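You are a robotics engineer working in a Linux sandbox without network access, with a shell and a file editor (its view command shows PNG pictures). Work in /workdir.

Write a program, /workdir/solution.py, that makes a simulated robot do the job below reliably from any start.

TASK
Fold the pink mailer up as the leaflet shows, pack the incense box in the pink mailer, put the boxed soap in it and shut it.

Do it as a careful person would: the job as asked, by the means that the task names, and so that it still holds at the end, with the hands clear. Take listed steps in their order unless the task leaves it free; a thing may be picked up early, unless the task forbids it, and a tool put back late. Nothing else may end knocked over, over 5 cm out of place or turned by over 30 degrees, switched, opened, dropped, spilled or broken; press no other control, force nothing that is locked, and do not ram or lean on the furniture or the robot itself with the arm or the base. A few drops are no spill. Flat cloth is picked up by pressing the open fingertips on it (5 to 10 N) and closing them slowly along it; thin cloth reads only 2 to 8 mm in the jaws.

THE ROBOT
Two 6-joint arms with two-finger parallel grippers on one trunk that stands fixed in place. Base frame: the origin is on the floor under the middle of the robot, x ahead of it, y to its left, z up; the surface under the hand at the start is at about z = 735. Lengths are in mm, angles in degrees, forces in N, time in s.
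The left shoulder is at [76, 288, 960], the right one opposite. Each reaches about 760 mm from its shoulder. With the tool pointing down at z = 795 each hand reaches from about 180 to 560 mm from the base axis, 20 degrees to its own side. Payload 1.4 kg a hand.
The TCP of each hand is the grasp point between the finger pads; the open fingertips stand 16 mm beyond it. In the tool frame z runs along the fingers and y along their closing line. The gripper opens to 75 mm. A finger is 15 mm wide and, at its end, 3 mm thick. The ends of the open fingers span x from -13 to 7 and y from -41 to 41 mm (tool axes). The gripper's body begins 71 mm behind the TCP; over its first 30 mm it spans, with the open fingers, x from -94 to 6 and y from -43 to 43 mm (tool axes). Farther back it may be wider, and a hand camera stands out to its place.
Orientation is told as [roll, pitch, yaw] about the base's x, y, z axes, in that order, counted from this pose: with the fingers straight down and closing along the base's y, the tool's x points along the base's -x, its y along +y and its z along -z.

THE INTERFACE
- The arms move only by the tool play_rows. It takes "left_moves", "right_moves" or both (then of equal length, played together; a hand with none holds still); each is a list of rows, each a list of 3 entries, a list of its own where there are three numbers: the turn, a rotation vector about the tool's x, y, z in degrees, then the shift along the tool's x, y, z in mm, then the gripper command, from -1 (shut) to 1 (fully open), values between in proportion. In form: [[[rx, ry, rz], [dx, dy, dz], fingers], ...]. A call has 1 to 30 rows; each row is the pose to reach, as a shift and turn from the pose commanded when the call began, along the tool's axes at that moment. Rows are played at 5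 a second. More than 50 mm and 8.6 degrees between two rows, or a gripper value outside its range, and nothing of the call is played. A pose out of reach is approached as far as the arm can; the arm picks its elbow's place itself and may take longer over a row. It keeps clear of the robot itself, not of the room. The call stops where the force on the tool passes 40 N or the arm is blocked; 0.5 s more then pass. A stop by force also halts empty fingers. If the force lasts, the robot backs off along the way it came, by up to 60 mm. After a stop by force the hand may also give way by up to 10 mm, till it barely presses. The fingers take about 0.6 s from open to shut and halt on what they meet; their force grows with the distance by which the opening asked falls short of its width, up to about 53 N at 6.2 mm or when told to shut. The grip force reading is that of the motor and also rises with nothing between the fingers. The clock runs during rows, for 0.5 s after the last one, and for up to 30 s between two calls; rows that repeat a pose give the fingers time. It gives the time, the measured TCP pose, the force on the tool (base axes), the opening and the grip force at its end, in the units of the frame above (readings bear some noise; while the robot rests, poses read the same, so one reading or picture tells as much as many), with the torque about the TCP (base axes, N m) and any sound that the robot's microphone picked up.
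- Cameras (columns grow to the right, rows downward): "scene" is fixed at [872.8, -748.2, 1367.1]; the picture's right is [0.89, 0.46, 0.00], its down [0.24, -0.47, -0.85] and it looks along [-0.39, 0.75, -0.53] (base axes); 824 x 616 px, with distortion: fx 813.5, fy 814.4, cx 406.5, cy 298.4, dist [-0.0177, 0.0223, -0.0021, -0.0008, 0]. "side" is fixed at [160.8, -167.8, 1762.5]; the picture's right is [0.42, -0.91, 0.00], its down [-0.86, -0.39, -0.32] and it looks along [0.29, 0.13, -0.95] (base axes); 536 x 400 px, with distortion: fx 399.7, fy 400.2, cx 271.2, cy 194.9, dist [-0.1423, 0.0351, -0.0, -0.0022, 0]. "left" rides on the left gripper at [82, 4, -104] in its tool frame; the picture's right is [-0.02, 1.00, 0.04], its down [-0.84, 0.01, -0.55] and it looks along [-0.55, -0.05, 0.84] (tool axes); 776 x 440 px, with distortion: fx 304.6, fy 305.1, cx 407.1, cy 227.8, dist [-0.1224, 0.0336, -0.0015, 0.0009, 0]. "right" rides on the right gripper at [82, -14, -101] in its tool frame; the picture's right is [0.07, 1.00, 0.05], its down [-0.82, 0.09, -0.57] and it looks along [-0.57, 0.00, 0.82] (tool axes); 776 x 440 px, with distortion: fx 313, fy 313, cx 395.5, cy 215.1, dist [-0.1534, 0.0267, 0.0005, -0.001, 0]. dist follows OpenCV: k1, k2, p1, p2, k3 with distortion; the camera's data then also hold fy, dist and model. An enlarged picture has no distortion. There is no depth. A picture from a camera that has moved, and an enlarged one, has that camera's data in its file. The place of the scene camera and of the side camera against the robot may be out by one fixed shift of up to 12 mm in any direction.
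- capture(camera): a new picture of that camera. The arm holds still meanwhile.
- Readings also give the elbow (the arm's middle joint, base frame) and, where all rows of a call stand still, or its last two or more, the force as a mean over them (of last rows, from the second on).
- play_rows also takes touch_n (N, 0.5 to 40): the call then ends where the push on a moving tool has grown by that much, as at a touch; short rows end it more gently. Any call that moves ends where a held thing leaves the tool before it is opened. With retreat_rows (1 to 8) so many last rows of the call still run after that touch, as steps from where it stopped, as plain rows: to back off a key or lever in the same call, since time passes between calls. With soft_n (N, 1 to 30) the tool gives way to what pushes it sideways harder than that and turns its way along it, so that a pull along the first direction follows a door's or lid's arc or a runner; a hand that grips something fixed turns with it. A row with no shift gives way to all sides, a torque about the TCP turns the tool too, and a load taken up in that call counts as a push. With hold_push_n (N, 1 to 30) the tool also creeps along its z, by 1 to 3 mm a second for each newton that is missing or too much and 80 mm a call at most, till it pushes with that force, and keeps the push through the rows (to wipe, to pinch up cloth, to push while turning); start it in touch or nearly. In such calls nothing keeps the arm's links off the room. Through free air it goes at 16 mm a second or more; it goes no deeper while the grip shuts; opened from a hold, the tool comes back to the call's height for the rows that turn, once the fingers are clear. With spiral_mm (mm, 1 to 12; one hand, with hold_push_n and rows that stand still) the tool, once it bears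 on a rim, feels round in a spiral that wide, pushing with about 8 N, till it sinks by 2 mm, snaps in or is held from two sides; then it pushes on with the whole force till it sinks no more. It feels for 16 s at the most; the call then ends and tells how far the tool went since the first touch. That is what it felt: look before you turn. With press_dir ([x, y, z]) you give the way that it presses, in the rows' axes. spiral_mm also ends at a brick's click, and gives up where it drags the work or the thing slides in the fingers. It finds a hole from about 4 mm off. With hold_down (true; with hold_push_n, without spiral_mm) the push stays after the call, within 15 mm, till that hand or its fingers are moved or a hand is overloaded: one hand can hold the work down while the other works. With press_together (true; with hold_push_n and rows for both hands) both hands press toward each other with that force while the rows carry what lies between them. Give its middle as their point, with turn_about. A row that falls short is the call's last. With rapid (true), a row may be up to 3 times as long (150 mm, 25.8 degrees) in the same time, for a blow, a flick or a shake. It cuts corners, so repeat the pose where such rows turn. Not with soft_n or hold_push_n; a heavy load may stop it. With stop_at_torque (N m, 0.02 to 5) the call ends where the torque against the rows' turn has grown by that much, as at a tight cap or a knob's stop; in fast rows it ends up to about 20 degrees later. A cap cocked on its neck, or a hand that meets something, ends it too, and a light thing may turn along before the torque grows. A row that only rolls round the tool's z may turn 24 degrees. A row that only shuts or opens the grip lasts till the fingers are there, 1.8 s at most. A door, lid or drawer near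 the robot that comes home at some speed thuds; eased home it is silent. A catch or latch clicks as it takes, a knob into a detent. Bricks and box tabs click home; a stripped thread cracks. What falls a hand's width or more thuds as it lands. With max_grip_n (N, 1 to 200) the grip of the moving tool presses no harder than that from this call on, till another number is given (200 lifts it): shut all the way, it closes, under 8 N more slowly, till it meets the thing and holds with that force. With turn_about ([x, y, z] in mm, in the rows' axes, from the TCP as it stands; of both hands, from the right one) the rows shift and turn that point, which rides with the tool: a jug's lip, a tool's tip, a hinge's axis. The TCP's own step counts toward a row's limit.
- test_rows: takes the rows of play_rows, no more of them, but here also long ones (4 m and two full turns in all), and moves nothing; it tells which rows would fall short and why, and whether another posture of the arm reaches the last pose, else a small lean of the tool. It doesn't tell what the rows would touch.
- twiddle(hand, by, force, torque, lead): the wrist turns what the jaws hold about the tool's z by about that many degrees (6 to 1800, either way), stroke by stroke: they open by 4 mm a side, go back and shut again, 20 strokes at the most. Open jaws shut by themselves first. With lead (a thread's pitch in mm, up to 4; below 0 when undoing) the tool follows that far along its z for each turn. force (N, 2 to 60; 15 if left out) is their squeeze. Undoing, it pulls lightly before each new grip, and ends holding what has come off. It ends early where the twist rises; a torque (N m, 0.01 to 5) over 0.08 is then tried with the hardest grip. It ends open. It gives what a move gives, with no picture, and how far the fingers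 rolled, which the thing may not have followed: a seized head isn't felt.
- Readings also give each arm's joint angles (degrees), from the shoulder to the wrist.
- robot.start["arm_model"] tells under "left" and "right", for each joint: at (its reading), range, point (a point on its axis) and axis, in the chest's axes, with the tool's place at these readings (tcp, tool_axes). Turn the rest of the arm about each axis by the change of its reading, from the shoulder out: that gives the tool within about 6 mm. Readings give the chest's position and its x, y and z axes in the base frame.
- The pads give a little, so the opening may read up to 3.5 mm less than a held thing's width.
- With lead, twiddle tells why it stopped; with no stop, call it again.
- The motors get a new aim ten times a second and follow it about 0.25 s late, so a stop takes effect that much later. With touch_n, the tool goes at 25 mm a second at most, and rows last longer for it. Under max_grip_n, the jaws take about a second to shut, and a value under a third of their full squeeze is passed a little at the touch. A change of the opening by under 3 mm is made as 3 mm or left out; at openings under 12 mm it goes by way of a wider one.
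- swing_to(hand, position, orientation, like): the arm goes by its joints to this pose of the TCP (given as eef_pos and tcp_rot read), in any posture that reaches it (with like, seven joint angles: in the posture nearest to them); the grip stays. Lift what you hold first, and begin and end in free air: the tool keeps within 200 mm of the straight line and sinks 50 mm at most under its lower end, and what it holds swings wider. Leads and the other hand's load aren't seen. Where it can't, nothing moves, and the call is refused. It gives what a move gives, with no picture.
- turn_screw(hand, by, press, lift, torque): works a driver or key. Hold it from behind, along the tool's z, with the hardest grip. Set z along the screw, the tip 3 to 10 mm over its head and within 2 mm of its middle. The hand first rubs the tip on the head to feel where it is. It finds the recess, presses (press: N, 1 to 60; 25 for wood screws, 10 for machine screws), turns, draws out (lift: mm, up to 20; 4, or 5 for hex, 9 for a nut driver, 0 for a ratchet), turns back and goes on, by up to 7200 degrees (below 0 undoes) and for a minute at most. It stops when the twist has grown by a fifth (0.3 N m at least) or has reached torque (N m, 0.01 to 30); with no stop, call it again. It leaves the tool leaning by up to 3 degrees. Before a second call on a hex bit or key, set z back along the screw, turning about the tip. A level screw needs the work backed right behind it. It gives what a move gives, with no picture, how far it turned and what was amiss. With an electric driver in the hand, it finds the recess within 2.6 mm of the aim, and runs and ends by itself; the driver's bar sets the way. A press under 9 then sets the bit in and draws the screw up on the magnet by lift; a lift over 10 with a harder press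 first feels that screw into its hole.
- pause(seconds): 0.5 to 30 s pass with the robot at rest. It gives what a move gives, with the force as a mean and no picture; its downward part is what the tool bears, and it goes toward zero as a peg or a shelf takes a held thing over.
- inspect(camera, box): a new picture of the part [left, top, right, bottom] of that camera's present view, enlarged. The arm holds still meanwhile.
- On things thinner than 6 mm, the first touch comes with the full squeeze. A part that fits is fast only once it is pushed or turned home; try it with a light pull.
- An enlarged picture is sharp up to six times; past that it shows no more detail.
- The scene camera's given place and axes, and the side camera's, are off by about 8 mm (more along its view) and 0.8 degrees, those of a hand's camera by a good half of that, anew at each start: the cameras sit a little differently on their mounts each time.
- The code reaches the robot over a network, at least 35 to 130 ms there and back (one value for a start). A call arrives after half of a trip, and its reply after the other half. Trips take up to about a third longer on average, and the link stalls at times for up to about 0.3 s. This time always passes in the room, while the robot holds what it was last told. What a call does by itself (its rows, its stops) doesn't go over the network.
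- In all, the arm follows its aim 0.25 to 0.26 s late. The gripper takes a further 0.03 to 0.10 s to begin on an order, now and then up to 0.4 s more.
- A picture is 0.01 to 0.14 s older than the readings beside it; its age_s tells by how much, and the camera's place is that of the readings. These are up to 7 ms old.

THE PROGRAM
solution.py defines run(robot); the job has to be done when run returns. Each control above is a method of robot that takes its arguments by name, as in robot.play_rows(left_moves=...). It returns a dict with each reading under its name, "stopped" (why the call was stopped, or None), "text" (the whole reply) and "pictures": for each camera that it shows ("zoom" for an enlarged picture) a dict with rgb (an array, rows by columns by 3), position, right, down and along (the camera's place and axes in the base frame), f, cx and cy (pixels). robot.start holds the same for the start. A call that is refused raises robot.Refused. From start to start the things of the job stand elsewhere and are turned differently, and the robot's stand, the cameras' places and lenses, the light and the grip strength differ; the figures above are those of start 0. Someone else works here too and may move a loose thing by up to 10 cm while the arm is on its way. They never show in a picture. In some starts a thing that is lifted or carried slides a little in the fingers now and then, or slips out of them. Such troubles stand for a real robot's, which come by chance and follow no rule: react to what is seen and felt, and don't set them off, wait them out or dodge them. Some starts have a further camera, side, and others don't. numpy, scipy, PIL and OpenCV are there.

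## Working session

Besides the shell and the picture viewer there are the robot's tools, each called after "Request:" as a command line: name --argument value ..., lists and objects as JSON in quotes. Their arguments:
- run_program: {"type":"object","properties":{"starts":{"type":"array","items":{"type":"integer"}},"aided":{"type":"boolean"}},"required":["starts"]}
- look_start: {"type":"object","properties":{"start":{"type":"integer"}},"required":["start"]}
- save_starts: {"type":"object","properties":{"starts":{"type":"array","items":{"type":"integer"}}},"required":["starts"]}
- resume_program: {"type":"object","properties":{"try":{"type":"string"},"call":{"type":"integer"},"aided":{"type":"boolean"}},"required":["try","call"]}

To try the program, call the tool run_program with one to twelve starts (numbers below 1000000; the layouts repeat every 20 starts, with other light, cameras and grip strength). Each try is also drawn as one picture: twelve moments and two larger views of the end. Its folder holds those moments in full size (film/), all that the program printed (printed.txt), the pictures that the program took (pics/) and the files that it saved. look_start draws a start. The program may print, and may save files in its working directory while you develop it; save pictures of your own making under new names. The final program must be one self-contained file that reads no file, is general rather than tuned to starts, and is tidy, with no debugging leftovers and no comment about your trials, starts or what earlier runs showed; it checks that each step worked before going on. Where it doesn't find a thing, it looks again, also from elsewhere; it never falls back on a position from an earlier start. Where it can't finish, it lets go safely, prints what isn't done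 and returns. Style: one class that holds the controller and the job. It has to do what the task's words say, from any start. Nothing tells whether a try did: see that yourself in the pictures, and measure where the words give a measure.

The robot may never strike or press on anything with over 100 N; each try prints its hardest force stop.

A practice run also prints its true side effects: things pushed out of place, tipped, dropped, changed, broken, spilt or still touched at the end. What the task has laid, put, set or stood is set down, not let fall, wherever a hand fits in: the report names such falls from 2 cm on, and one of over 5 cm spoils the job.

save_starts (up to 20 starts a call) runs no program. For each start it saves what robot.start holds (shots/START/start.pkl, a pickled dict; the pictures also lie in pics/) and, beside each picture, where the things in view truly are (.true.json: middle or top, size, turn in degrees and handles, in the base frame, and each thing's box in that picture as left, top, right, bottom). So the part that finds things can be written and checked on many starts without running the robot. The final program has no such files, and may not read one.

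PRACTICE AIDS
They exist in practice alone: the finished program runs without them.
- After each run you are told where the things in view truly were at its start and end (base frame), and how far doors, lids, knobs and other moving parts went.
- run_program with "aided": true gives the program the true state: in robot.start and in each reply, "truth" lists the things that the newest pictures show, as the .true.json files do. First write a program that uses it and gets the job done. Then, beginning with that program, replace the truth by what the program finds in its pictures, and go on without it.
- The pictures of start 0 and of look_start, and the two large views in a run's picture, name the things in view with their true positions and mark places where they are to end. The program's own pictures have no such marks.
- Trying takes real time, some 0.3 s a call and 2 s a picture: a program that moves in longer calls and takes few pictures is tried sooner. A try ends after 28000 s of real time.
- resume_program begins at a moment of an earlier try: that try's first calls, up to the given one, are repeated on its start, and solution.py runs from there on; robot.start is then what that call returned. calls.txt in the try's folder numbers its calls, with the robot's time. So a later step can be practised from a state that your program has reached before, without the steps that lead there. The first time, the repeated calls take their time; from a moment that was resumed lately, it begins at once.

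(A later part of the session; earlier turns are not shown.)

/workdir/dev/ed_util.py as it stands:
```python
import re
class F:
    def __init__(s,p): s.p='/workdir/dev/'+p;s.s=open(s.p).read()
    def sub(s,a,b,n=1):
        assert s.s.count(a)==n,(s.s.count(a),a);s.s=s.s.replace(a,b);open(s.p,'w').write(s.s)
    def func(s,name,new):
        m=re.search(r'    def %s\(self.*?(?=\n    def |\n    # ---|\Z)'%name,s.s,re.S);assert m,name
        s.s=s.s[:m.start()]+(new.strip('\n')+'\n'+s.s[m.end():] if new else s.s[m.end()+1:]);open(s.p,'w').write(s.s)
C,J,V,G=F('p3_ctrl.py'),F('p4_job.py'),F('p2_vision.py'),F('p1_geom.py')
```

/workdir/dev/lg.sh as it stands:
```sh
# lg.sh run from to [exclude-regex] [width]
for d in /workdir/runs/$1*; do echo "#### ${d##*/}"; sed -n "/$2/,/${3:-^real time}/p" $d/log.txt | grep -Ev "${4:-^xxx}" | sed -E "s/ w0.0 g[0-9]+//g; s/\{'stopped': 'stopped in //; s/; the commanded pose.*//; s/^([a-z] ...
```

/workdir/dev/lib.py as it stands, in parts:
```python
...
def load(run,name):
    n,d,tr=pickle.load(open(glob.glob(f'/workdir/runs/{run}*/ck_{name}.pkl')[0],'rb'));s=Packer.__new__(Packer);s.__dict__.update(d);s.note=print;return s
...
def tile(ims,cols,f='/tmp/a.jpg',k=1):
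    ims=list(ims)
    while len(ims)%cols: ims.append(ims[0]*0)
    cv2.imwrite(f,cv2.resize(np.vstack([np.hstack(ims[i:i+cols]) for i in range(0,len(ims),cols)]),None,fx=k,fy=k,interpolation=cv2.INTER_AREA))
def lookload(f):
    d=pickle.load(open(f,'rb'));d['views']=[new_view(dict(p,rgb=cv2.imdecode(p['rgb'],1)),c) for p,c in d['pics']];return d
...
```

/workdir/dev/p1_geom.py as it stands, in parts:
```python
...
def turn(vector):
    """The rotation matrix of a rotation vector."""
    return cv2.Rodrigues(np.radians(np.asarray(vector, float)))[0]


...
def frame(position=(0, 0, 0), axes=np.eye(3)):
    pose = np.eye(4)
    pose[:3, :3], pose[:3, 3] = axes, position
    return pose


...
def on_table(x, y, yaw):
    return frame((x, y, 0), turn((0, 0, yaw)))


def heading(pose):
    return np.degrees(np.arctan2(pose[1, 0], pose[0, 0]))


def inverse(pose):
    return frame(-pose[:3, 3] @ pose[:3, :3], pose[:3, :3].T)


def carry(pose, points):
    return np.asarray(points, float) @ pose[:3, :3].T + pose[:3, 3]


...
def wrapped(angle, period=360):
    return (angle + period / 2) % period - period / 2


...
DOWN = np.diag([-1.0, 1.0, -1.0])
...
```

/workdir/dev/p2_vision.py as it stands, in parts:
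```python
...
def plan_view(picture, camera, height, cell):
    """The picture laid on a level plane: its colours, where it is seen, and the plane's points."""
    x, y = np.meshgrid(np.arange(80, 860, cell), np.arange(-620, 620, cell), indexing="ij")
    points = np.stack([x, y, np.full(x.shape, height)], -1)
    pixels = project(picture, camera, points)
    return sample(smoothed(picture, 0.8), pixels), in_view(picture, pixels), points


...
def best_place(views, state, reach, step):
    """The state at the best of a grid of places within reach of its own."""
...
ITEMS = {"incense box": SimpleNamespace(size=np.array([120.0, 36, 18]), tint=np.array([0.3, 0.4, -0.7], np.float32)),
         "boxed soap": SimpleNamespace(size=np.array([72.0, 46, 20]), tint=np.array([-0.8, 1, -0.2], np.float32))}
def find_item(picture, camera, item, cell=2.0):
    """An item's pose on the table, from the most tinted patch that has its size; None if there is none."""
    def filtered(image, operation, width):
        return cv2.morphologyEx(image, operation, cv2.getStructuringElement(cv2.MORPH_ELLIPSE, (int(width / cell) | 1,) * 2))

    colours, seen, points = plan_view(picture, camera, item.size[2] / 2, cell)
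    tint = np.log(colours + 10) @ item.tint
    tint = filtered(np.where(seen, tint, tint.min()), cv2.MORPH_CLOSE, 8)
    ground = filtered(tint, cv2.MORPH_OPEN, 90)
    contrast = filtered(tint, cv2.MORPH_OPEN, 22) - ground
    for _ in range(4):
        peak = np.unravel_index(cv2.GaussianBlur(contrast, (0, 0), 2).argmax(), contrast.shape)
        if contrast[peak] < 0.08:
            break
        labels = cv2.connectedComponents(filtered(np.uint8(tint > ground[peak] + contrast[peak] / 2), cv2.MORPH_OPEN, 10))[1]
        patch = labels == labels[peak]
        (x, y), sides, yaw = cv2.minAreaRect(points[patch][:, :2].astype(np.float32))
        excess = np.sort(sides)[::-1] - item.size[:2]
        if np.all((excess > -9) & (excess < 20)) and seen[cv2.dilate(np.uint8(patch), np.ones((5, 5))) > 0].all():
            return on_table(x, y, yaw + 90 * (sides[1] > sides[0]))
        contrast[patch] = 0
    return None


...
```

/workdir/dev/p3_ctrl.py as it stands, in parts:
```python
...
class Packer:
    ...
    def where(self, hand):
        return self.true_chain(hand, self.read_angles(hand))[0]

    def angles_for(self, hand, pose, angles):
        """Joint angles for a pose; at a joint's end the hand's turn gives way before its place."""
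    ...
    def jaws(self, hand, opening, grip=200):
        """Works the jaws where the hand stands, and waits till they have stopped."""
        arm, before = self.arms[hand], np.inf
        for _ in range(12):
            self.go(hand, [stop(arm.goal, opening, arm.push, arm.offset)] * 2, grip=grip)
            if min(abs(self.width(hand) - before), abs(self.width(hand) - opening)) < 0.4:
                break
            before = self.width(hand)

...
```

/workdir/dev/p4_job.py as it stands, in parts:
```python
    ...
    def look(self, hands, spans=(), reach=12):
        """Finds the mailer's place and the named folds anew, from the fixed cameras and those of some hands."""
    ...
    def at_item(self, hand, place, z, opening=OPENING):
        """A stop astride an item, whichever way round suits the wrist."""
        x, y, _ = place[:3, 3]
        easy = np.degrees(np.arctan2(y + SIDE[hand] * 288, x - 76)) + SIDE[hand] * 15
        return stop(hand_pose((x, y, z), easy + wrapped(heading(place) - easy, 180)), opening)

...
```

```bash
cd /workdir; grep -h "^shut!" runs/067*/log.txt | cut -c1-130; sh dev/lg.sh 067_start49 "^blank" "^real" "^views" 190; sh dev/lg.sh 067_start41 "mark incense" "^real" "^xxx" 170
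```

```text
shut! F:89? B:91? lid:91? tuck:88? Lfe:90 Lbe:90 Lo:90 Lt:83 Li:96 Lw:90 Rfe:90 Rbe:90 Ro:90 Rt:89 Ri:90 Rw:91 | L -165.6,-32.1,17
shut! F:89? B:91? lid:91? tuck:88? Lfe:90 Lbe:90 Lo:90 Lt:83 Li:96 Lw:92 Rfe:90 Rbe:90 Ro:90 Rt:85 Ri:94 Rw:89 | L -166.1,-33.7,16
shut! F:89? B:91? lid:91? tuck:88? Lfe:90 Lbe:90 Lo:90 Lt:84 Li:95 Lw:91 Rfe:90 Rbe:90 Ro:90 Rt:89 Ri:90 Rw:93 | L -165.3,-28.3,16
shut! F:89? B:91? lid:91? tuck:88? Lfe:90 Lbe:90 Lo:90 Lt:83 Li:96 Lw:93 Rfe:90 Rbe:90 Ro:90 Rt:84 Ri:95 Rw:93 | L -166.8,-29.3,17
shut! F:89? B:91? lid:91? tuck:88? Lfe:90 Lbe:90 Lo:90 Lt:83 Li:96 Lw:90 Rfe:90 Rbe:90 Ro:90 Rt:84 Ri:95 Rw:91 | L -164.4,-27.9,17
shut! [417, -6, 733] y-70 t0 F:89? B:91? lid:91? tuck:88? Lfe:90 Lbe:90 Lo:90 Lt:88 Li:91 Lw:95 Rfe:90 Rbe:90 Ro:90 Rt:82 Ri:98 Rw
shut! F:89? B:91? lid:91? tuck:88? Lfe:90 Lbe:90 Lo:90 Lt:84 Li:95 Lw:92 Rfe:90 Rbe:90 Ro:90 Rt:84 Ri:95 Rw:92 | L -164.8,-35.0,17
shut! F:89? B:91? lid:91? tuck:88? Lfe:90 Lbe:90 Lo:90 Lt:82 Li:97 Lw:91 Rfe:90 Rbe:90 Ro:90 Rt:85 Ri:95 Rw:90 | L -165.1,-35.5,16
#### 067_start49
blank [(0.61, array([396.,  44., -81.])), (0.31, array([420.,  60., -84.])), (0.43, array([396.,  48., -81.])), (0.6, array([408.,  48., -84.]))]
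calibration 0.72 [-0.06, -0.8, -4.77, 392.43, 52.09, -82.66, 0.07, 0.1, 0.16, -0.17, 0.07, -2.28, 0.1, 0.04, 0.05, 0.26, 0.59, 0.3, 6.99, 3.35, -2.54, -0.3, -0.06, -0.14, -0.68, -0.14, 0.88,
scene 397 8.16 0.56
side 539 7.33 0.71
off [-4.6  1.1]
cal! [397, 51, 744] y-83 t0
== mark cal call 55 t 55.4
item2 left incense box None
item3 right incense box [ -2.4 -16.1  -1. ]
item4 left incense box [-0.4 -1.1 -1. ]
  ! 65 play_rows row 11 (left hand): the arm was blocked (forearm on something outside)
FAILED moving the incense box aside :: stopped in row 11 (left hand): the arm was blocked (forearm on something outside)
fail! [382, 56, 744] y-81 t0 
== mark fail1 call 69 t 74.2
  ! 77 play_rows {'left hand out of reach, approached as far as the arm can': "row 1 (row 1: the arm would meet the robot's body; short by 9.0 mm a
FAILED moving the incense box aside :: a pose is out of reach [('survey', 915), ('move', 644), ('play', 676)]
fail! 
== mark fail2 call 81 t 90.6
  ! 84 play_rows {'left hand out of reach, approached as far as the arm can': "row 5 (row 5: the arm would meet the robot's body; short by 13.0 mm 
  ! 88 play_rows {'left hand out of reach, approached as far as the arm can': "row 1 (row 1: the arm would meet the robot's body; short by 3.0 mm a
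FAILED moving the incense box aside :: a pose is out of reach [('survey', 915), ('move', 644), ('play', 676)]
fail! 
== mark fail3 call 91 t 100.5
  ! 94 play_rows {'left hand out of reach, approached as far as the arm can': "row 5 (row 5: the arm would meet the robot's body; short by 11.0 mm 
  ! 99 play_rows {'left hand out of reach, approached as far as the arm can': "row 1 (row 1: the arm would meet the robot's body; short by 2.0 mm a
FAILED moving the incense box aside :: a pose is out of reach [('survey', 915), ('move', 644), ('play', 676)]
fail! 
== mark fail4 call 103 t 111.7
  ! 106 play_rows {'left hand out of reach, approached as far as the arm can': "row 5 (row 5: the arm would meet the robot's body; short by 12.0 mm 
  ! 109 play_rows {'left hand out of reach, approached as far as the arm can': "row 2 (row 2: the arm would meet the robot's body; short by 9.0 mm a
real time 190 calls 110
#### 067_start41
== mark incense call 604 t 828.9
pinched [423, -1, 736] y-50 t0 | R 29.3,-57.1,25.3 e -0.7,1.8,1.3 F 0,-0,-0 w2.2 g30
look50 x 418(-0) y -1(-1) yaw -130(+0) lid 1(+2)
item51 right boxed soap None
item52 left boxed soap None
item53 right boxed soap None
item54 scene boxed soap [1.6 1.6 0. ]
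item55 right boxed soap None
item56 side boxed soap None
item57 left boxed soap None
item58 right boxed soap [ 1.6 -1.4  0. ]
item59 right boxed soap None
item60 scene boxed soap [1.6 0.6 0. ]
item61 right boxed soap None
item62 side boxed soap None
item63 left boxed soap None
item64 right boxed soap None
item65 scene boxed soap None
item66 side boxed soap None
item67 left boxed soap None
item68 right boxed soap [ 1.6 -0.4  0. ]
item69 right boxed soap None
item70 scene boxed soap [1.6 0.6 0. ]
item71 right boxed soap None
item72 side boxed soap None
FAILED packing the boxed soap :: the boxed soap could not be found and picked up [('pack', 1420), ('put_in', 1388), ('pick', 962)]
fail! [421, -4, 736] y-130 t0 F:90? B:90 tuck:1 Lfe:90? Lbe:90? Lo:90? Lt:91? Li:88? Lw:1? Rfe:90? Rbe:90? Ro:90 Rt:86 Ri:94 Rw:1 
== mark fail1 call 689 t 908.3
look75 x 418(-0) y -2(-1) yaw -130(+0) lid 1(+2)
  ! 701 play_rows row 7 (right hand): the force on the tool passed its limit at 40 N (the readings are from after the stop);
FAILED packing the boxed soap :: stopped in row 7 (right hand): the force on the tool passed its limit at 40 N (the readings are from after the stop)
fail! [451, 49, 736] y-128 t0 F:90 B:91 lid:2 tuck:2 Lfe:90? Lbe:90? Lo:90 Lt:91 Li:88 Lw:1 Rfe:90? Rbe:90? Ro:90 Rt:86 Ri:94 Rw:1 
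== mark fail2 call 705 t 926.9
look78 x 432(-17) y 32(-20) yaw -129(-1) lid 5(+4)
pinched [452, 48, 736] y-129 t0 | R 27.5,-57.3,23.8 e -2.5,1.6,-0.2 F -0,1,-0 w2.2 g30
look79 x 431(-1) y 15(-1) yaw -130(-0) lid 4(+3)
  ! 741 play_rows {'right hand out of reach, approached as far as the arm can': 'row 9 (row 9: the arm would meet the other arm; short by 14.0 mm an
FAILED packing the boxed soap :: a pose is out of reach [('pack', 1419), ('lies_inside', 1372), ('approach', 870), ('go', 681)]
fail! [512, 144, 736] y-136 t0 F:90 B:91 tuck:1 Lfe:90 Lbe:90? Lo:90? Lt:91 Li:89 Rfe:90? Rbe:90? Ro:90 Rt:86 Ri:94 Rw:1 
== mark fail3 call 745 t 971.0
look82 x 398(-111) y -8(-155) yaw -127(+9) lid 85(+84)
look83 x 500(-9) y 140(-8) yaw -136(-0) lid 4(+3)
pinched [511, 144, 738] y-137 t1 | R 32.8,-59.2,22.0 e 2.8,-0.3,-2.0 F 1,0,-2 w2.2 g31
look84 x 426(-1) y 11(-1) yaw -130(+0) lid 3(+2)
  ! 786 play_rows {'right hand out of reach, approached as far as the arm can': 'row 9 (row 9: the arm would meet the other arm; short by 10.0 mm an
FAILED packing the boxed soap :: a pose is out of reach [('pack', 1419), ('lies_inside', 1372), ('approach', 870), ('go', 681)]
fail! [505, 141, 736] y-140 t0 F:90 B:91 lid:10 tuck:1 Lfe:90 Lbe:90? Lo:90? Lt:91 Li:89 Rfe:90? Rbe:90? Ro:90 Rt:86 Ri:94 
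== mark fail4 call 789 t 1031.8
real time 2306 calls 794
```

```bash
cd /workdir; cat > /tmp/v.py <<'E'
exec(open('dev/lib.py').read())
ims=[]
for f in ['067_start41/item051','067_start41/item064','067_start49/item002','067_start49/item004']:
    d=pickle.load(open('runs/'+f+'.pkl','rb'));p,c=d['pics'][0];ims.append(cv2.imdecode(p['rgb'],1)[:,:,::-1])
tile(ims,2,k=.8)
E
python3 /tmp/v.py; sed -n '62,68p' runs/067_start49/calls.txt | cut -c1-400; ls runs/067_start49/film
```

```text
62 64.7 s play_rows
63 64.7 s capture
64 69.4 s play_rows
65 72.7 s play_rows
66 73.5 s swing_to
67 74.2 s swing_to
68 74.3 s inspect
00_0s.png
01_11s.png
02_24s.png
03_31s.png
04_42s.png
05_55s.png
06_69s.png
07_83s.png
08_94s.png
09_99s.png
10_110s.png
11_120s.png
```

View /tmp/a.jpg

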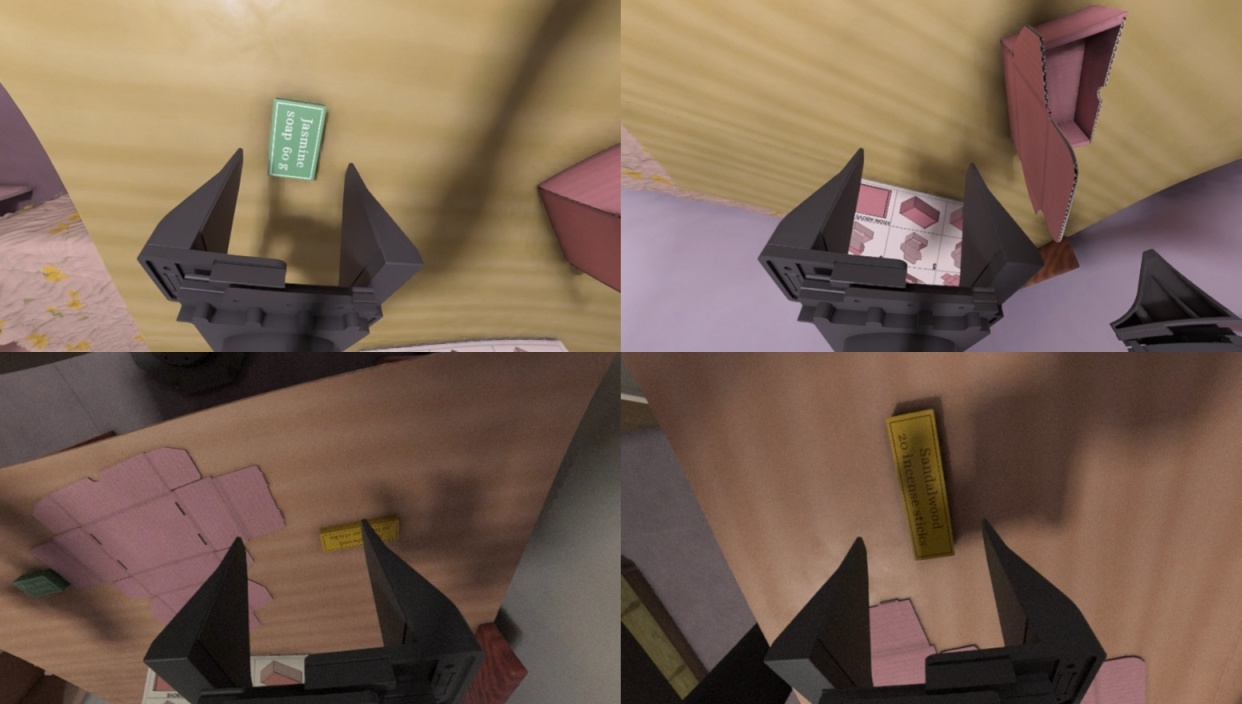

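View /workdir/runs/067_start49/film.png

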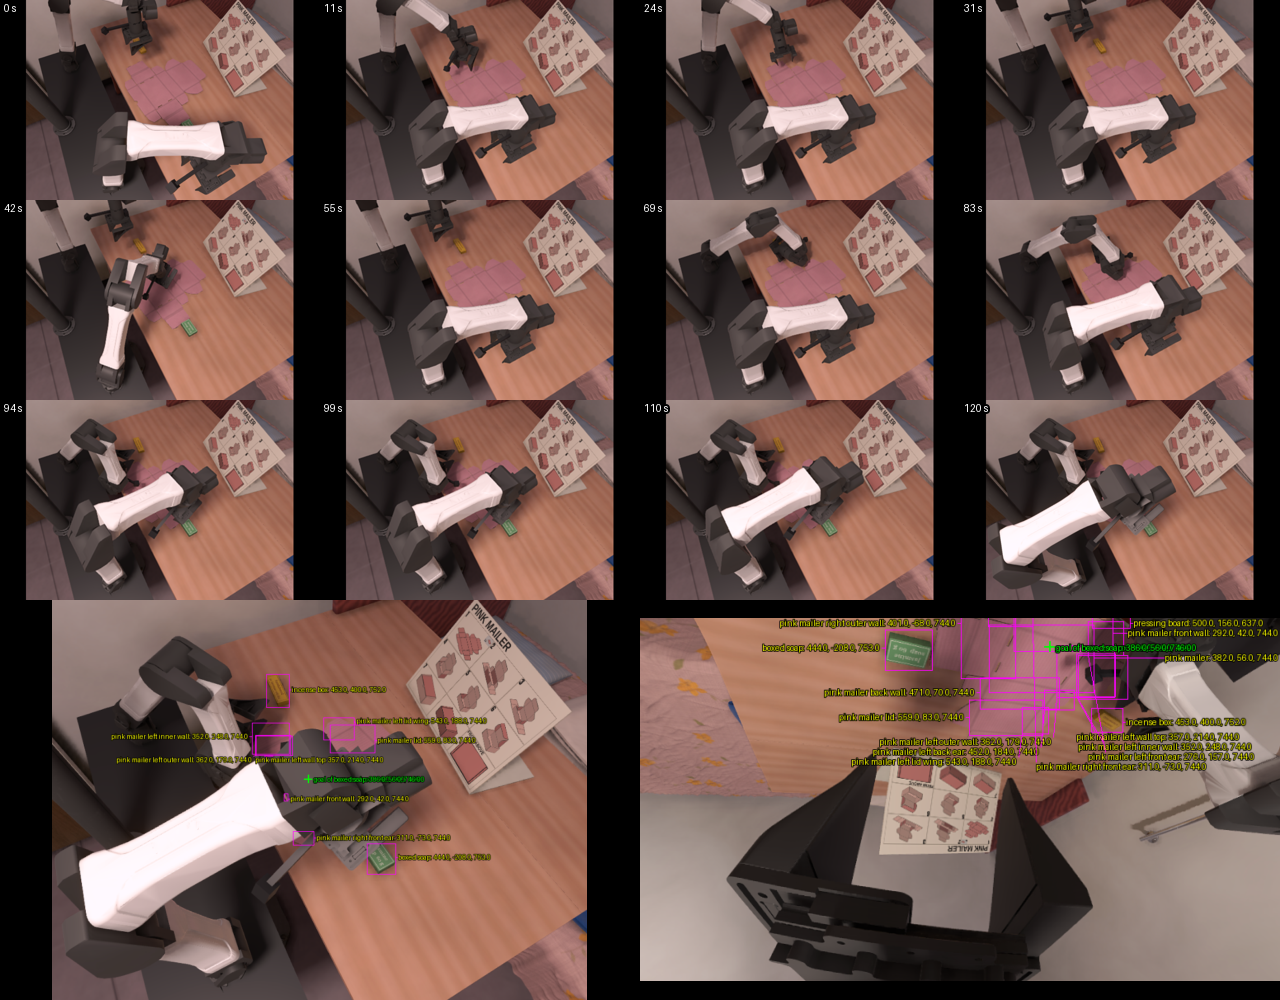

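```bash
cd /workdir; cat > /tmp/v.py <<'E'
exec(open('dev/lib.py').read())
s=load('067_start49','cal');a=s.arms['left'];print(a.model.range.T, a.model.at); print(a.model.axis, a.model.point)
q=a.angles
for pl,z,l in [(on_table(448,376,-90),110,15),(on_table(448,376,-90),70,15),(on_table(450,391,-90),30,0),(on_table(450,391,-90),7,0)]:
    p=s.at_item('left',pl,z).pose@frame(axes=turn((0,l,0)));q=s.angles_for('left',p,q)[0];print(q,heading(p@frame(axes=DOWN)))
s=load('067_start49','fail1');print({k:v for k,v in s.reading.items() if k.startswith('left')})
d=pickle.load(open('runs/067_start49/item004.pkl','rb'));print(d['hands'])
E
python3 /tmp/v.py
```

```text
[[-148.  -88.    2.  -88.    2. -118.]
 [ 173.  118.  175.   88.  178.  118.]] [16.8 14.5 93.6 71.7 89.7 16.8]
[[ 0.   0.  -1. ]
 [ 0.3  1.   0. ]
 [ 0.3  1.   0. ]
 [ 0.3  1.   0. ]
 [ 1.  -0.3  0. ]
 [-0.   0.   1. ]] [[ 60.  300.  -40.9]
 [ 79.1 294.2   0. ]
 [142.3 275.2 255.6]
 [383.1 202.6 236.5]
 [421.1 191.1 162.7]
 [383.4 202.3 127.2]]
[  1.9  32.2  93.3  55.2 105.  -85.7] -90.0
[  1.9  36.   97.2  47.5 105.  -85.7] -90.0
[  14.4   74.9   89.6   85.   175.  -116. ] 90.00000000000001
[  14.4   79.6   86.    85.   175.  -116. ] 90.00000000000001
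{'left_eef_pos': [495.3, 358.4, 838.9], 'left_tcp_rot': [-87.5, 9.7, 169.2], 'left_force': [0.4, 0.2, -0.3], 'left_wrist_torque': [0.0, -0.01, -0.01], 'left_grip_width': 75.0, 'left_gripper_force': 0.0, 'left_joint angles': [15.0, 67.0, 0.0, 83.8, 86.2, 175.5, -113.4], 'left_elbow': [314.0, 232.0, 1063.1]}
{'left': (array([[ -0. ,   1. ,   0. , 448.7],
       [  1. ,   0. ,   0.3, 375.8],
       [  0.3,   0. ,  -1. ,  69.7],
       [  0. ,   0. ,   0. ,   1. ]]), 75.0), 'right': (array([[  -1. ,   -0. ,   -0.1,  294.4],
       [  -0. ,    1. ,    0. , -326.6],
       [   0.1,    0. ,   -1. ,  196.9],
       [   0. ,    0. ,    0. ,    1. ]]), 75.0)}
```

```bash
cd /workdir; ls dev; cat > /tmp/v.py <<'E'
exec(open('dev/lib.py').read())
d=pickle.load(open('runs/067_start41/item051.pkl','rb'));p,c=d['pics'][0];p=dict(p,rgb=cv2.imdecode(p['rgb'],1));item=ITEMS['boxed soap']
print(find_item(p,c,item))
cell=2
def filtered(image, operation, width):
        return cv2.morphologyEx(image, operation, cv2.getStructuringElement(cv2.MORPH_ELLIPSE, (int(width / cell) | 1,) * 2))
colours, seen, points = plan_view(p, c, item.size[2] / 2, cell)
t0=tint = np.log(colours + 10) @ item.tint
tint = filtered(np.where(seen, tint, tint.min()), cv2.MORPH_CLOSE, 8)
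ground = filtered(tint, cv2.MORPH_OPEN, 90)
contrast = filtered(tint, cv2.MORPH_OPEN, 22) - ground
g=lambda a:cv2.cvtColor(np.uint8(np.clip(a*500+100,0,255)),8)
tile([x[:330,:300] for x in (np.uint8(colours[...,::-1]),g(tint),g(contrast))],3,k=1.2)
for _ in range(4):
        peak = np.unravel_index(cv2.GaussianBlur(contrast, (0, 0), 2).argmax(), contrast.shape)
        labels = cv2.connectedComponents(filtered(np.uint8(tint > ground[peak] + contrast[peak] / 2), cv2.MORPH_OPEN, 10))[1]
        patch = labels == labels[peak]
        print(contrast[peak],ground[peak],cv2.minAreaRect(points[patch][:, :2].astype(np.float32)));contrast[patch]=0
E
python3 /tmp/v.py
```

```text
bak
base0.py
build.py
cal0.py
cal1.py
cal2.py
cam.py
d.sh
dry.py
dry_extra.py
e.py
e1.py
e_close.py
ed.py
ed_util.py
ev0.py
ev1.py
ev2.py
ev_var.py
fit0.py
harness.py
lg.sh
lib.py
old065
p1_geom.py
p2_vision.py
p3_ctrl.py
p4_job.py
shapes.py
show.py
None
0.4257616 -0.49411976 ((512.1845092773438, -200.980712890625), (538.0618286132812, 867.99951171875), 3.0600688457489014)
0.067729145 -0.41013867 ((512.1845092773438, -200.980712890625), (538.0618286132812, 867.99951171875), 3.0600688457489014)
0.024669707 -0.40964085 ((512.1845092773438, -200.980712890625), (538.0618286132812, 867.99951171875), 3.0600688457489014)
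0.008967251 -0.41013867 ((512.1845092773438, -200.980712890625), (538.0618286132812, 867.99951171875), 3.0600688457489014)
```

View /tmp/a.jpg

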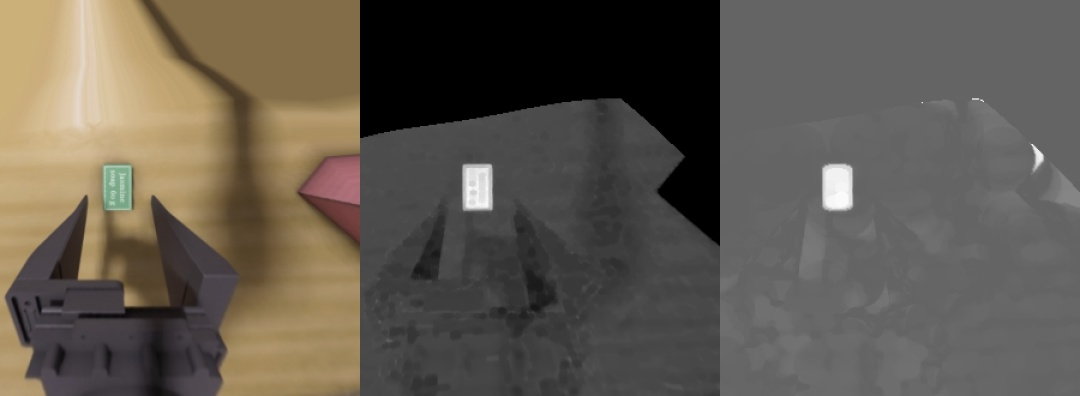

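```bash
cd /workdir; cat > /tmp/p.py <<'E'
exec(open('dev/ed_util.py').read())
V.sub("        contrast[patch] = 0\n","        contrast[np.linalg.norm(points - points[peak], axis=-1) < np.where(patch, 60, 10)] = 0\n")
V.sub("    for _ in range(4):\n        peak","    for _ in range(12):\n        peak")
E
python3 /tmp/p.py; cat > dev/ev3.py <<'E'
exec(open('/workdir/dev/lib.py').read())
import sys,collections
R=collections.Counter()
for f in sorted(glob.glob('/workdir/runs/%s*/item*.pkl'%sys.argv[1])):
    d=pickle.load(open(f,'rb'));p,c=d['pics'][0];p=dict(p,rgb=cv2.imdecode(p['rgb'],1));t=d['true'];r=find_item(p,c,ITEMS[d['name']])
    if t is None: continue
    near=np.linalg.norm(c[:3,3]-[*t[:2],0])<270
    if r is None: k='none'
    else:
        e=np.r_[r[:2,3]-t[:2],wrapped(heading(r)-t[2],180)];k='ok' if np.abs(e).max()<(7 if near else 25) else 'BAD'
    R[d['name'][:3],bool(near),k]+=1
    if k=='BAD' or near and k=='none': print(f[14:],d['name'],near,k,e if r is not None else '')
print(sorted(R.items()))
E
python3 dev/ev3.py '06[567]'; grep -E "^(views|calibration|blank|off)" runs/067_start47/log.txt | sed -E "s/array\(|np.float..//g"| cut -c1-420; grep -h "^calibration" runs/06[67]*/log.txt | cut -c1-17 | tr '\n' ' '
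```

```text
065_start14/item004.pkl incense box True none 
065_start14/item056.pkl boxed soap True none 
065_start14/item057.pkl incense box True BAD [ 7.8  1.8 -0.4]
065_start22/item004.pkl boxed soap False BAD [-189.3  740.    35.5]
065_start27/item004.pkl incense box True none 
066_start20/item054.pkl boxed soap True none 
066_start23/item060.pkl boxed soap True BAD [ 7.3 -0.1  0.2]
066_start24/item052.pkl boxed soap True none 
066_start35/item045.pkl incense box True none 
066_start35/item050.pkl incense box True BAD [ 9.2 -4.9  0.3]
067_start41/item005.pkl boxed soap False BAD [250.9 364.8 -80.3]
067_start58/item004.pkl incense box True none 
[(('box', False, 'BAD'), 2), (('box', False, 'none'), 28), (('box', False, 'ok'), 38), (('box', True, 'BAD'), 1), (('box', True, 'none'), 3), (('box', True, 'ok'), 49), (('inc', False, 'none'), 14), (('inc', False, 'ok'), 27), (('inc', True, 'BAD'), 2), (('inc', True, 'none'), 4), (('inc', True, 'ok'), 48)]
blank [(0.48, [360., 132., -57.])), (0.35, [340., 112., -54.])), (0.46, [392., 132., -54.])), (0.63, [376., 148., -54.]))]
views [387, 288, 192, 223, 205, 275, 286, 355, 80, 333, 309, 156, 354, 406] {'left': [[318.3, 209.5]), [464.3, 197.6])], 'right': [[309.8, 173.5]), [462.4, 178.5])]}
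calibration 5.84 [0.09, -0.36, 1.25, 365.77, 133.16, -54.03, 0.08, -0.19, 0.01, -0.68, 0.05, 1.65, 0.1, 0.04, 0.02, 0.41, 0.5, 0.3, 5.06, 2.45, -4.15, -0.17, -0.1, -0.22, 0.29, 0.23, -0.44, 0.15, -0.04, 0.04, -3.31, 1.02, 2.37, 0.1, -0.02, 0.08, 0.29, 0.76, 0.3, 0.65, 4.09, -8.13, -0.28, -0.24, 0.29, -0.25, -0.18, 0.55]
blank [(0.48, [360., 132., -57.])), (0.35, [340., 116., -54.])), (0.48, [392., 132., -54.])), (0.61, [376., 148., -54.]))]
views [393, 275, 189, 219, 200, 264, 283, 359, 65, 325, 315, 154, 345, 403] {'left': [[318.3, 209.5]), [464.2, 197.6])], 'right': [[309.8, 173.5]), [462.4, 178.5])]}
calibration 5.93 [0.17, -0.4, 1.31, 364.98, 132.72, -54.09, 0.17, -0.17, 0.06, -0.78, -0.04, 1.59, 0.1, 0.03, 0.02, 0.44, 0.54, 0.3, 5.02, 2.24, -4.24, -0.22, -0.07, -0.31, 0.22, 0.51, -0.8, 0.21, -0.21, 0.09, -3.37, 1.06, 2.45, 0.1, -0.01, 0.1, 0.38, 0.77, 0.3, 0.46, 4.17, -7.8, -0.27, -0.24, 0.3, -0.18, -0.45, 0.92]
blank [(0.49, [360., 132., -57.])), (0.35, [340., 116., -54.])), (0.48, [392., 132., -54.])), (0.61, [376., 148., -54.]))]
views [394, 286, 194, 226, 197, 279, 277, 360, 67, 330, 310, 172, 359, 407] {'left': [[318.3, 209.5]), [464.3, 197.6])], 'right': [[309.8, 173.5]), [462.4, 178.5])]}
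calibration 2.51 [0.17, -0.45, 2.1, 364.97, 132.91, -54.1, 0.18, -0.15, 0.11, -0.65, -0.08, 1.69, 0.1, 0.03, 0.01, 0.32, 0.46, 0.3, 5.02, 2.34, -4.12, -0.2, -0.1, -0.25, 0.03, 1.04, -1.24, 0.17, -0.13, 0.06, -3.53, 1.01, 2.47, 0.1, 0.01, 0.08, 0.41, 0.64, 0.3, 0.23, 4.15, -7.69, -0.28, -0.18, 0.28, 0.0, -0.98, 1.42]
blank [(0.49, [360., 132., -57.])), (0.35, [336., 116., -54.])), (0.48, [392., 132., -54.])), (0.62, [376., 148., -54.]))]
views [391, 295, 188, 218, 205, 282, 295, 360, 197, 324, 309, 249, 361, 408] {'left': [[318.3, 209.5]), [464.3, 197.6])], 'right': [[309.8, 173.5]), [462.4, 178.5])]}
calibration 0.83 [0.07, -0.42, 2.56, 366.68, 134.58, -54.01, 0.03, -0.11, -0.15, -0.61, 0.01, 1.58, 0.1, 0.04, 0.02, 0.51, 0.62, 0.3, 5.03, 2.42, -4.25, -0.18, -0.09, -0.21, 0.55, 1.49, -1.92, 0.18, 0.25, -0.16, -3.51, 0.96, 2.41, 0.1, 0.03, 0.01, 0.27, 0.68, 0.3, 0.17, 4.16, -7.43, -0.27, -0.19, 0.26, -0.51, -1.44, 2.15]
off [-1.3 -1.4]
calibration 0.67  calibration 0.56  calibration 0.61  calibration 0.76  calibration 0.68  calibration 0.61  calibration 0.66  calibration 0.63  calibration 0.72  calibration 0.73  calibration 0.86  calibration 5.84  calibration 5.93  calibration 2.51  calibration 0.83  calibration 0.69  calibration 0.72  calibration 0.72  calibration 0.96  calibration 0.81  calibration 0.85  
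```

```bash
cd /workdir; sh dev/lg.sh 067_start58 "mark aside2" "mark front" "^xxx" 150; for r in runs/06[67]*; do echo $r $(sed -n '/mark aside2/,/mark front/p' $r/log.txt | grep -o "front [0-9]*([-+0-9]*)" | cut -c7-); done
```

```text
#### 067_start58
== mark aside2 call 125 t 140.1
look15 x 408(+0) y 151(-1) yaw -179(-0)
dragged [391, 40, 745] y-177 t0 | L 31.3,144.5,2.3 e 0.6,3.2,1.3 F 0,-4,7
look16 x 387(+1) y 42(-1) yaw -177(-0)
dragged [371, -59, 745] y-175 t0 | R 29.7,140.4,3.9 e -5.8,0.3,2.9 F -2,-3,12
look17 x 367(+1) y -57(-1) yaw -175(+0)
look18 x 366(+1) y -56(-1) yaw -175(+0) front 1(+1)
squeezed [370, -60, 745] y-175 t0 | R -27.4,-86.9,3.1 e -2.4,-1.0,4.9 F -1,-3,27 w72.5 g14
half F:25 | R -39.3,-77.5,11.8 e -14.3,7.5,-1.6 F -2,-5,22 w70.8 g12
forked F:30 | R -39.7,-76.3,14.1 e -14.7,7.8,-1.7 F -2,-3,24 w70.2 g10
look19 x 362(+1) y -57(-1) yaw -174(-0) front 13(+1)
squeezed [366, -49, 745] y-179 t0 F:0 | R -26.5,-92.2,5.0 e -1.5,-6.3,6.7 F 2,-1,25 w57.0 g6
half F:6 | R -35.6,-77.1,8.2 e -10.6,0.7,-2.6 F -1,-4,23 w43.0 g0
forked | R -37.0,-73.4,15.9 e -12.0,-0.9,-3.8 F -3,-2,16 w43.0 g0
look20 x 359(+0) y -49(-1) yaw -178(+1) front 7(+2)
squeezed [365, -47, 745] y-179 t0 F:0 | R -25.3,-89.9,4.6 e -0.3,-4.0,6.4 F -1,-1,25 w59.0 g8
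half F:6 | R -38.5,-73.5,8.1 e -13.5,5.2,-3.0 F -2,-3,20 w44.2 g0
forked | R -40.0,-70.7,16.0 e -15.0,2.6,-4.3 F -3,-4,13 w44.2 g0
look21 x 356(+0) y -48(-1) yaw -178(-0) front 7(+1)
squeezed [363, -45, 745] y180 t0 F:0 | R -28.6,-92.3,5.0 e -3.6,-6.4,6.8 F 0,-3,27 w57.0 g5
half F:6 | R -39.0,-77.6,8.0 e -14.0,0.2,-2.7 F 0,-4,20 w43.0 g0
forked | R -40.9,-74.8,15.9 e -15.9,-2.3,-3.8 F -1,-4,14 w43.0 g0
look22 x 356(+0) y -45(-1) yaw -180(+0) front 6(+1)
squeezed [362, -46, 745] y-180 t0 F:0 | R -24.5,-88.4,5.3 e 0.5,-2.5,7.0 F 1,-1,27 w69.5 g8
half F:5 | R -39.3,-71.6,9.3 e -14.3,12.0,-3.6 F -0,-2,22 w54.0 g0
forked | R -40.4,-69.6,19.1 e -15.4,7.6,-4.7 F -2,0,15 w53.8 g0
look23 x 355(+0) y -43(-1) yaw -180(+0) front 7(+2)
squeezed [360, -43, 745] y-180 t0 F:0 | R -24.0,-91.8,6.0 e 1.0,-5.9,7.8 F 2,-1,23 w57.5 g6
half F:5 | R -38.0,-76.4,8.0 e -13.0,1.7,-2.8 F -2,-3,22 w43.8 g0
forked | R -39.2,-73.6,15.8 e -14.2,-0.9,-4.1 F -2,-3,13 w43.8 g0
look24 x 349(+1) y -45(-1) yaw -179(-0) front 7(+1)
squeezed [354, -44, 745] y179 t0 F:0 | R -26.3,-93.7,4.6 e -1.3,-7.8,6.4 F 2,0,27 w56.5 g3
half F:3 | R -36.4,-78.7,7.8 e -11.4,-1.2,-2.9 F -1,-5,22 w43.0 g0
forked [354, -45, 745] y179 t0 F:5 | R -37.6,-74.9,15.0 e -12.6,-2.6,-4.6 F -2,-2,15 w43.0 g0
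look25 x 344(+2) y -53(+0) yaw -181(+0) front 6(+1)
squeezed [347, -53, 745] y178 t0 F:0 | R -27.4,-92.4,3.1 e -2.4,-6.6,4.8 F 1,-2,23 w57.0 g5
half F:3 | R -33.8,-78.9,8.1 e -8.8,-1.1,-2.7 F -3,-5,22 w43.2 g0
forked [347, -55, 745] y178 t0 F:5 | R -34.7,-73.6,14.3 e -9.7,-1.1,-5.4 F -2,-6,13 w43.0 g0
look26 x 333(+1) y -65(+0) yaw 179(-0) front 6(+0)
squeezed [338, -68, 745] y179 t0 | R -26.0,-85.4,0.3 e -1.0,0.5,2.1 F -1,-3,26 w70.5 g9
half F:31 | R -28.7,-79.0,12.0 e -3.7,5.2,-1.1 F -1,-5,22 w68.0 g11
forked [337, -74, 745] y178 t0 F:45 | R -30.7,-72.7,21.4 e -5.7,4.9,-2.8 F -3,-4,14 w58.8 g14
look27 x 332(+1) y -73(-0) yaw 178(+0) front 22(+1)
squeezed [336, -74, 745] y178 t0 F:21 | R -25.8,-86.1,1.2 e -0.8,-0.3,3.0 F 0,-2,24 w64.0 g9
half F:47 | R -26.6,-78.4,10.7 e -1.6,2.7,-1.3 F -1,-4,23 w60.2 g9
forked [336, -79, 745] y178 t0 F:67 | R -28.9,-73.2,19.7 e -3.9,1.9,-2.3 F 0,-2,15 w53.5 g9
FAILED raising the front wall :: the front wall could not be lifted [('raise_front', 1110), ('loosen_front', 1024)]
fail! [335, -80, 745] y178 t0 F:36 
== mark fail1 call 347 t 452.7
look30 x 331(+2) y -77(-1) yaw 178(+0) front 33(-2)
look31 x 332(+2) y -77(-1) yaw 178(+0)
dragged [352, -93, 745] y177 t0 | R -20.9,31.4,3.2 e -0.3,2.0,2.2 F 2,-1,5
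look32 x 349(+2) y -91(-1) yaw 177(+0)
look33 x 349(+1) y -91(-1) yaw 178(+1) front 38(+3)
  ! 400 play_rows row 5 (right hand): the held thing left the tool
pinched [353, -96, 748] y177 t3 F:85 B:3 | R 32.2,-57.3,10.7 e 2.2,1.6,1.7 F -1,-1,0 w2.2 g30
look34 x 355(-1) y -1(-2) yaw -97(+0) front 49(-0)
front! [361, -3, 745] y-97 t0 F:49 
== mark front call 419 t 539.1
runs/066_start20 0(+0) 11(+0) 22(-4) 36(-2) 47(-1)
runs/066_start23 2(+2) 7(+1) 14(-0) 23(-1) 40(-3) 48(-1)
runs/066_start24 2(+2) 11(+1) 23(-1) 36(-0) 50(+1)
runs/066_start26 0(+0) 11(+1) 26(-1) 42(-1) 48(-2)
runs/066_start30 2(+2) 3(+3) 11(+2) 18(+0) 26(-1) 47(-1)
runs/066_start32 1(+1) 8(+1) 19(-0) 30(-1) 47(-1)
runs/066_start35 0(+0) 12(+1) 26(-1) 32(-1) 46(-2)
runs/066_start39 0(+0) 11(+1) 26(-1) 50(+1) 49(-1)
runs/067_start41 11(+1) 11(-0) 27(-1) 48(-1)
runs/067_start45 1(+1) 12(+1) 23(-1) 32(-2) 47(-0)
runs/067_start46 0(+0) 7(-0) 23(-1) 38(-1) 48(-0)
runs/067_start47 11(+1) 24(-2) 37(-2) 48(-0)
runs/067_start48 0(+0) 13(+2) 26(-0) 37(-2) 48(-0)
runs/067_start49
runs/067_start51 0(+0) 12(+1) 20(+0) 30(-1) 48(-0)
runs/067_start56 0(+0) 9(-1) 24(-1) 44(-2) 50(-0)
runs/067_start57 0(+0) 12(+0) 24(-2) 37(-2) 47(-1)
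runs/067_start58 1(+1) 13(+1) 7(+2) 7(+1) 6(+1) 7(+2) 7(+1) 6(+1) 6(+0) 22(+1) 33(-2) 38(+3) 49(-0)
```

```bash
cd /workdir; cat > /tmp/v.py <<'E'
exec(open('dev/lib.py').read())
for f in sorted(glob.glob('runs/06[67]*/look0[0-3]*.pkl')):
    d=pickle.load(open(f,'rb'))
    if d['spans']!={'front':(0,60)}: continue
    if '58' not in f and f[:17]==globals().get('last'): continue
    last=f[:17];d=lookload(f);r=d['fit'];h=r
    for st in (1.5,.5): h=best_place(d['views'][-1:],h,3*st,st)
    A,B=[on_table(k['x'],k['y'],k['yaw']) for k in (r,h)]
    print(f[5:],carry(inverse(A)@B,(0,-121,0))[:2],end=' | ' )
E
OMP_NUM_THREADS=1 python3 /tmp/v.py; echo; grep -h -A1 "^squeezed" runs/066_start30/log.txt runs/067_start46/log.txt runs/066_start23/log.txt| grep -v "^--" | head -8 | cut -c1-120; grep "^calibration" runs/067_start58/log.txt
```

```text
066_start20/look011.pkl [  -0.  -120.1] | 066_start23/look018.pkl [   2.7 -118.7] | 066_start24/look011.pkl [  -2.4 -120.4] | 066_start26/look011.pkl [  -1.4 -121.9] | 066_start30/look017.pkl [   0.8 -118.5] | 066_start32/look011.pkl [   4.1 -121.3] | 066_start35/look011.pkl [   1.4 -122.4] | 066_start39/look011.pkl [  -1.5 -119.5] | 067_start41/look013.pkl [  -4.8 -118.9] | 067_start45/look011.pkl [   4.5 -120.5] | 067_start46/look011.pkl [   3.3 -120.7] | 067_start47/look023.pkl [   2.8 -122.6] | 067_start48/look011.pkl [   5.7 -119.2] | 067_start51/look011.pkl [   0.8 -123.9] | 067_start56/look017.pkl [   4.3 -120.8] | 067_start57/look013.pkl [  -1.5 -120.8] | 067_start58/look018.pkl [   3.4 -121.8] | 067_start58/look019.pkl [   3.3 -123.3] | 067_start58/look020.pkl [  -0.6 -124. ] | 067_start58/look021.pkl [   1.9 -123.6] | 067_start58/look022.pkl [   1.5 -122.5] | 067_start58/look023.pkl [   3. -124.] | 067_start58/look024.pkl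 [   2.5 -122.5] | 067_start58/look025.pkl [   1.  -122.5] | 067_start58/look026.pkl [  -1.5 -122.5] | 067_start58/look027.pkl [  -5.  -122.6] | 067_start58/look033.pkl [  -0.5 -120.5] | 
squeezed | R -27.1,-90.5,-1.0 e -2.1,-4.6,0.7 F 1,-7,25 w74.0 g10
half | R -27.0,-78.8,11.7 e -2.0,6.9,-2.0 F 2,-5,21 w60.0 g0
squeezed [390, -6, 743] y-94 t0 | R -24.6,-90.1,-1.8 e 0.4,-4.2,-0.0 F -0,-9,22 w72.0 g14
half F:23 | R -24.7,-83.3,12.9 e 0.3,1.6,-0.4 F 2,-6,21 w67.8 g8
squeezed [390, -7, 743] y-94 t0 | R -25.8,-90.2,-1.3 e -0.8,-4.3,0.4 F 1,-8,23 w74.0 g10
half [391, -7, 743] y-94 t0 F:30 | R -25.8,-82.2,13.1 e -0.8,3.6,-0.6 F 1,-6,21 w68.2 g8
squeezed [394, -8, 743] y-94 t0 F:18 | R -26.6,-88.3,0.5 e -1.6,-2.4,2.2 F -1,-2,22 w67.0 g9
half F:43 | R -26.5,-81.4,12.5 e -1.5,1.0,0.1 F 0,-5,22 w63.5 g9
calibration 0.85 [-0.45, -1.37, -2.33, 407.57, 151.69, -179.09, -0.19, 0.79, 0.23, 4.34, -0.14, -1.16, 0.1, 0.04, 0.02, 0.59, 0.63, 0.3, 2.04, 3.5, -5.79, 0.26, 0.32, -0.05, 0.42, 1.16, 0.76, -0.06, 0.29, 0.01, -5.3, -0.76, 1.56, 0.1, 0.06, 0.03, 0.32, 0.45, 0.3, 7.49, -2.37, -4.88, -0.28, 0.12, -0.06, -0.42, -1.18, -0.97]
```

```bash
cd /workdir; cat > /tmp/v.py <<'E'
import re,glob
o=[]
for f in sorted(glob.glob('runs/06[67]*/log.txt')):
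    t=open(f).read().split('mark front')[0];a=None;w=None
    for l in t.split('\n'):
        m=re.search(r'^look.* front (-?\d+)\(([-+]\d+)\)',l)
        if m:
            b=int(m[1])-int(m[2])
            if w: o.append((a,w,b))
            a,w=b,None
        if l.startswith('squeezed'): w=float(re.search(r' w([\d.]+) g',l)[1])
for lo,hi in ((-3,2),(3,9),(10,15),(16,40)): print(lo,hi,' '.join('%.0f>%d'%(w,b) for a,w,b in sorted(o,key=lambda x:x[1]) if lo<=a<=hi))
E
python3 /tmp/v.py
```

```text
-3 2 66>10 68>10 68>11 68>6 69>7 69>7 69>10 70>11 70>11 70>10 70>11 70>10 70>10 70>11 71>12 72>9 72>12 74>0
3 9 56>5 57>5 57>6 58>6 59>6 67>24 68>19 70>5 70>14 70>21 74>18
10 15 57>5 63>11 64>28 67>27 67>25 67>24 68>26 68>27 68>24 68>20 69>27 69>26 69>24 70>26 70>26
16 40 57>49 58>33 58>39 59>39 59>39 60>39 62>43 62>46 62>36 62>38 63>43 63>34 63>31 64>35 66>31 67>27
```

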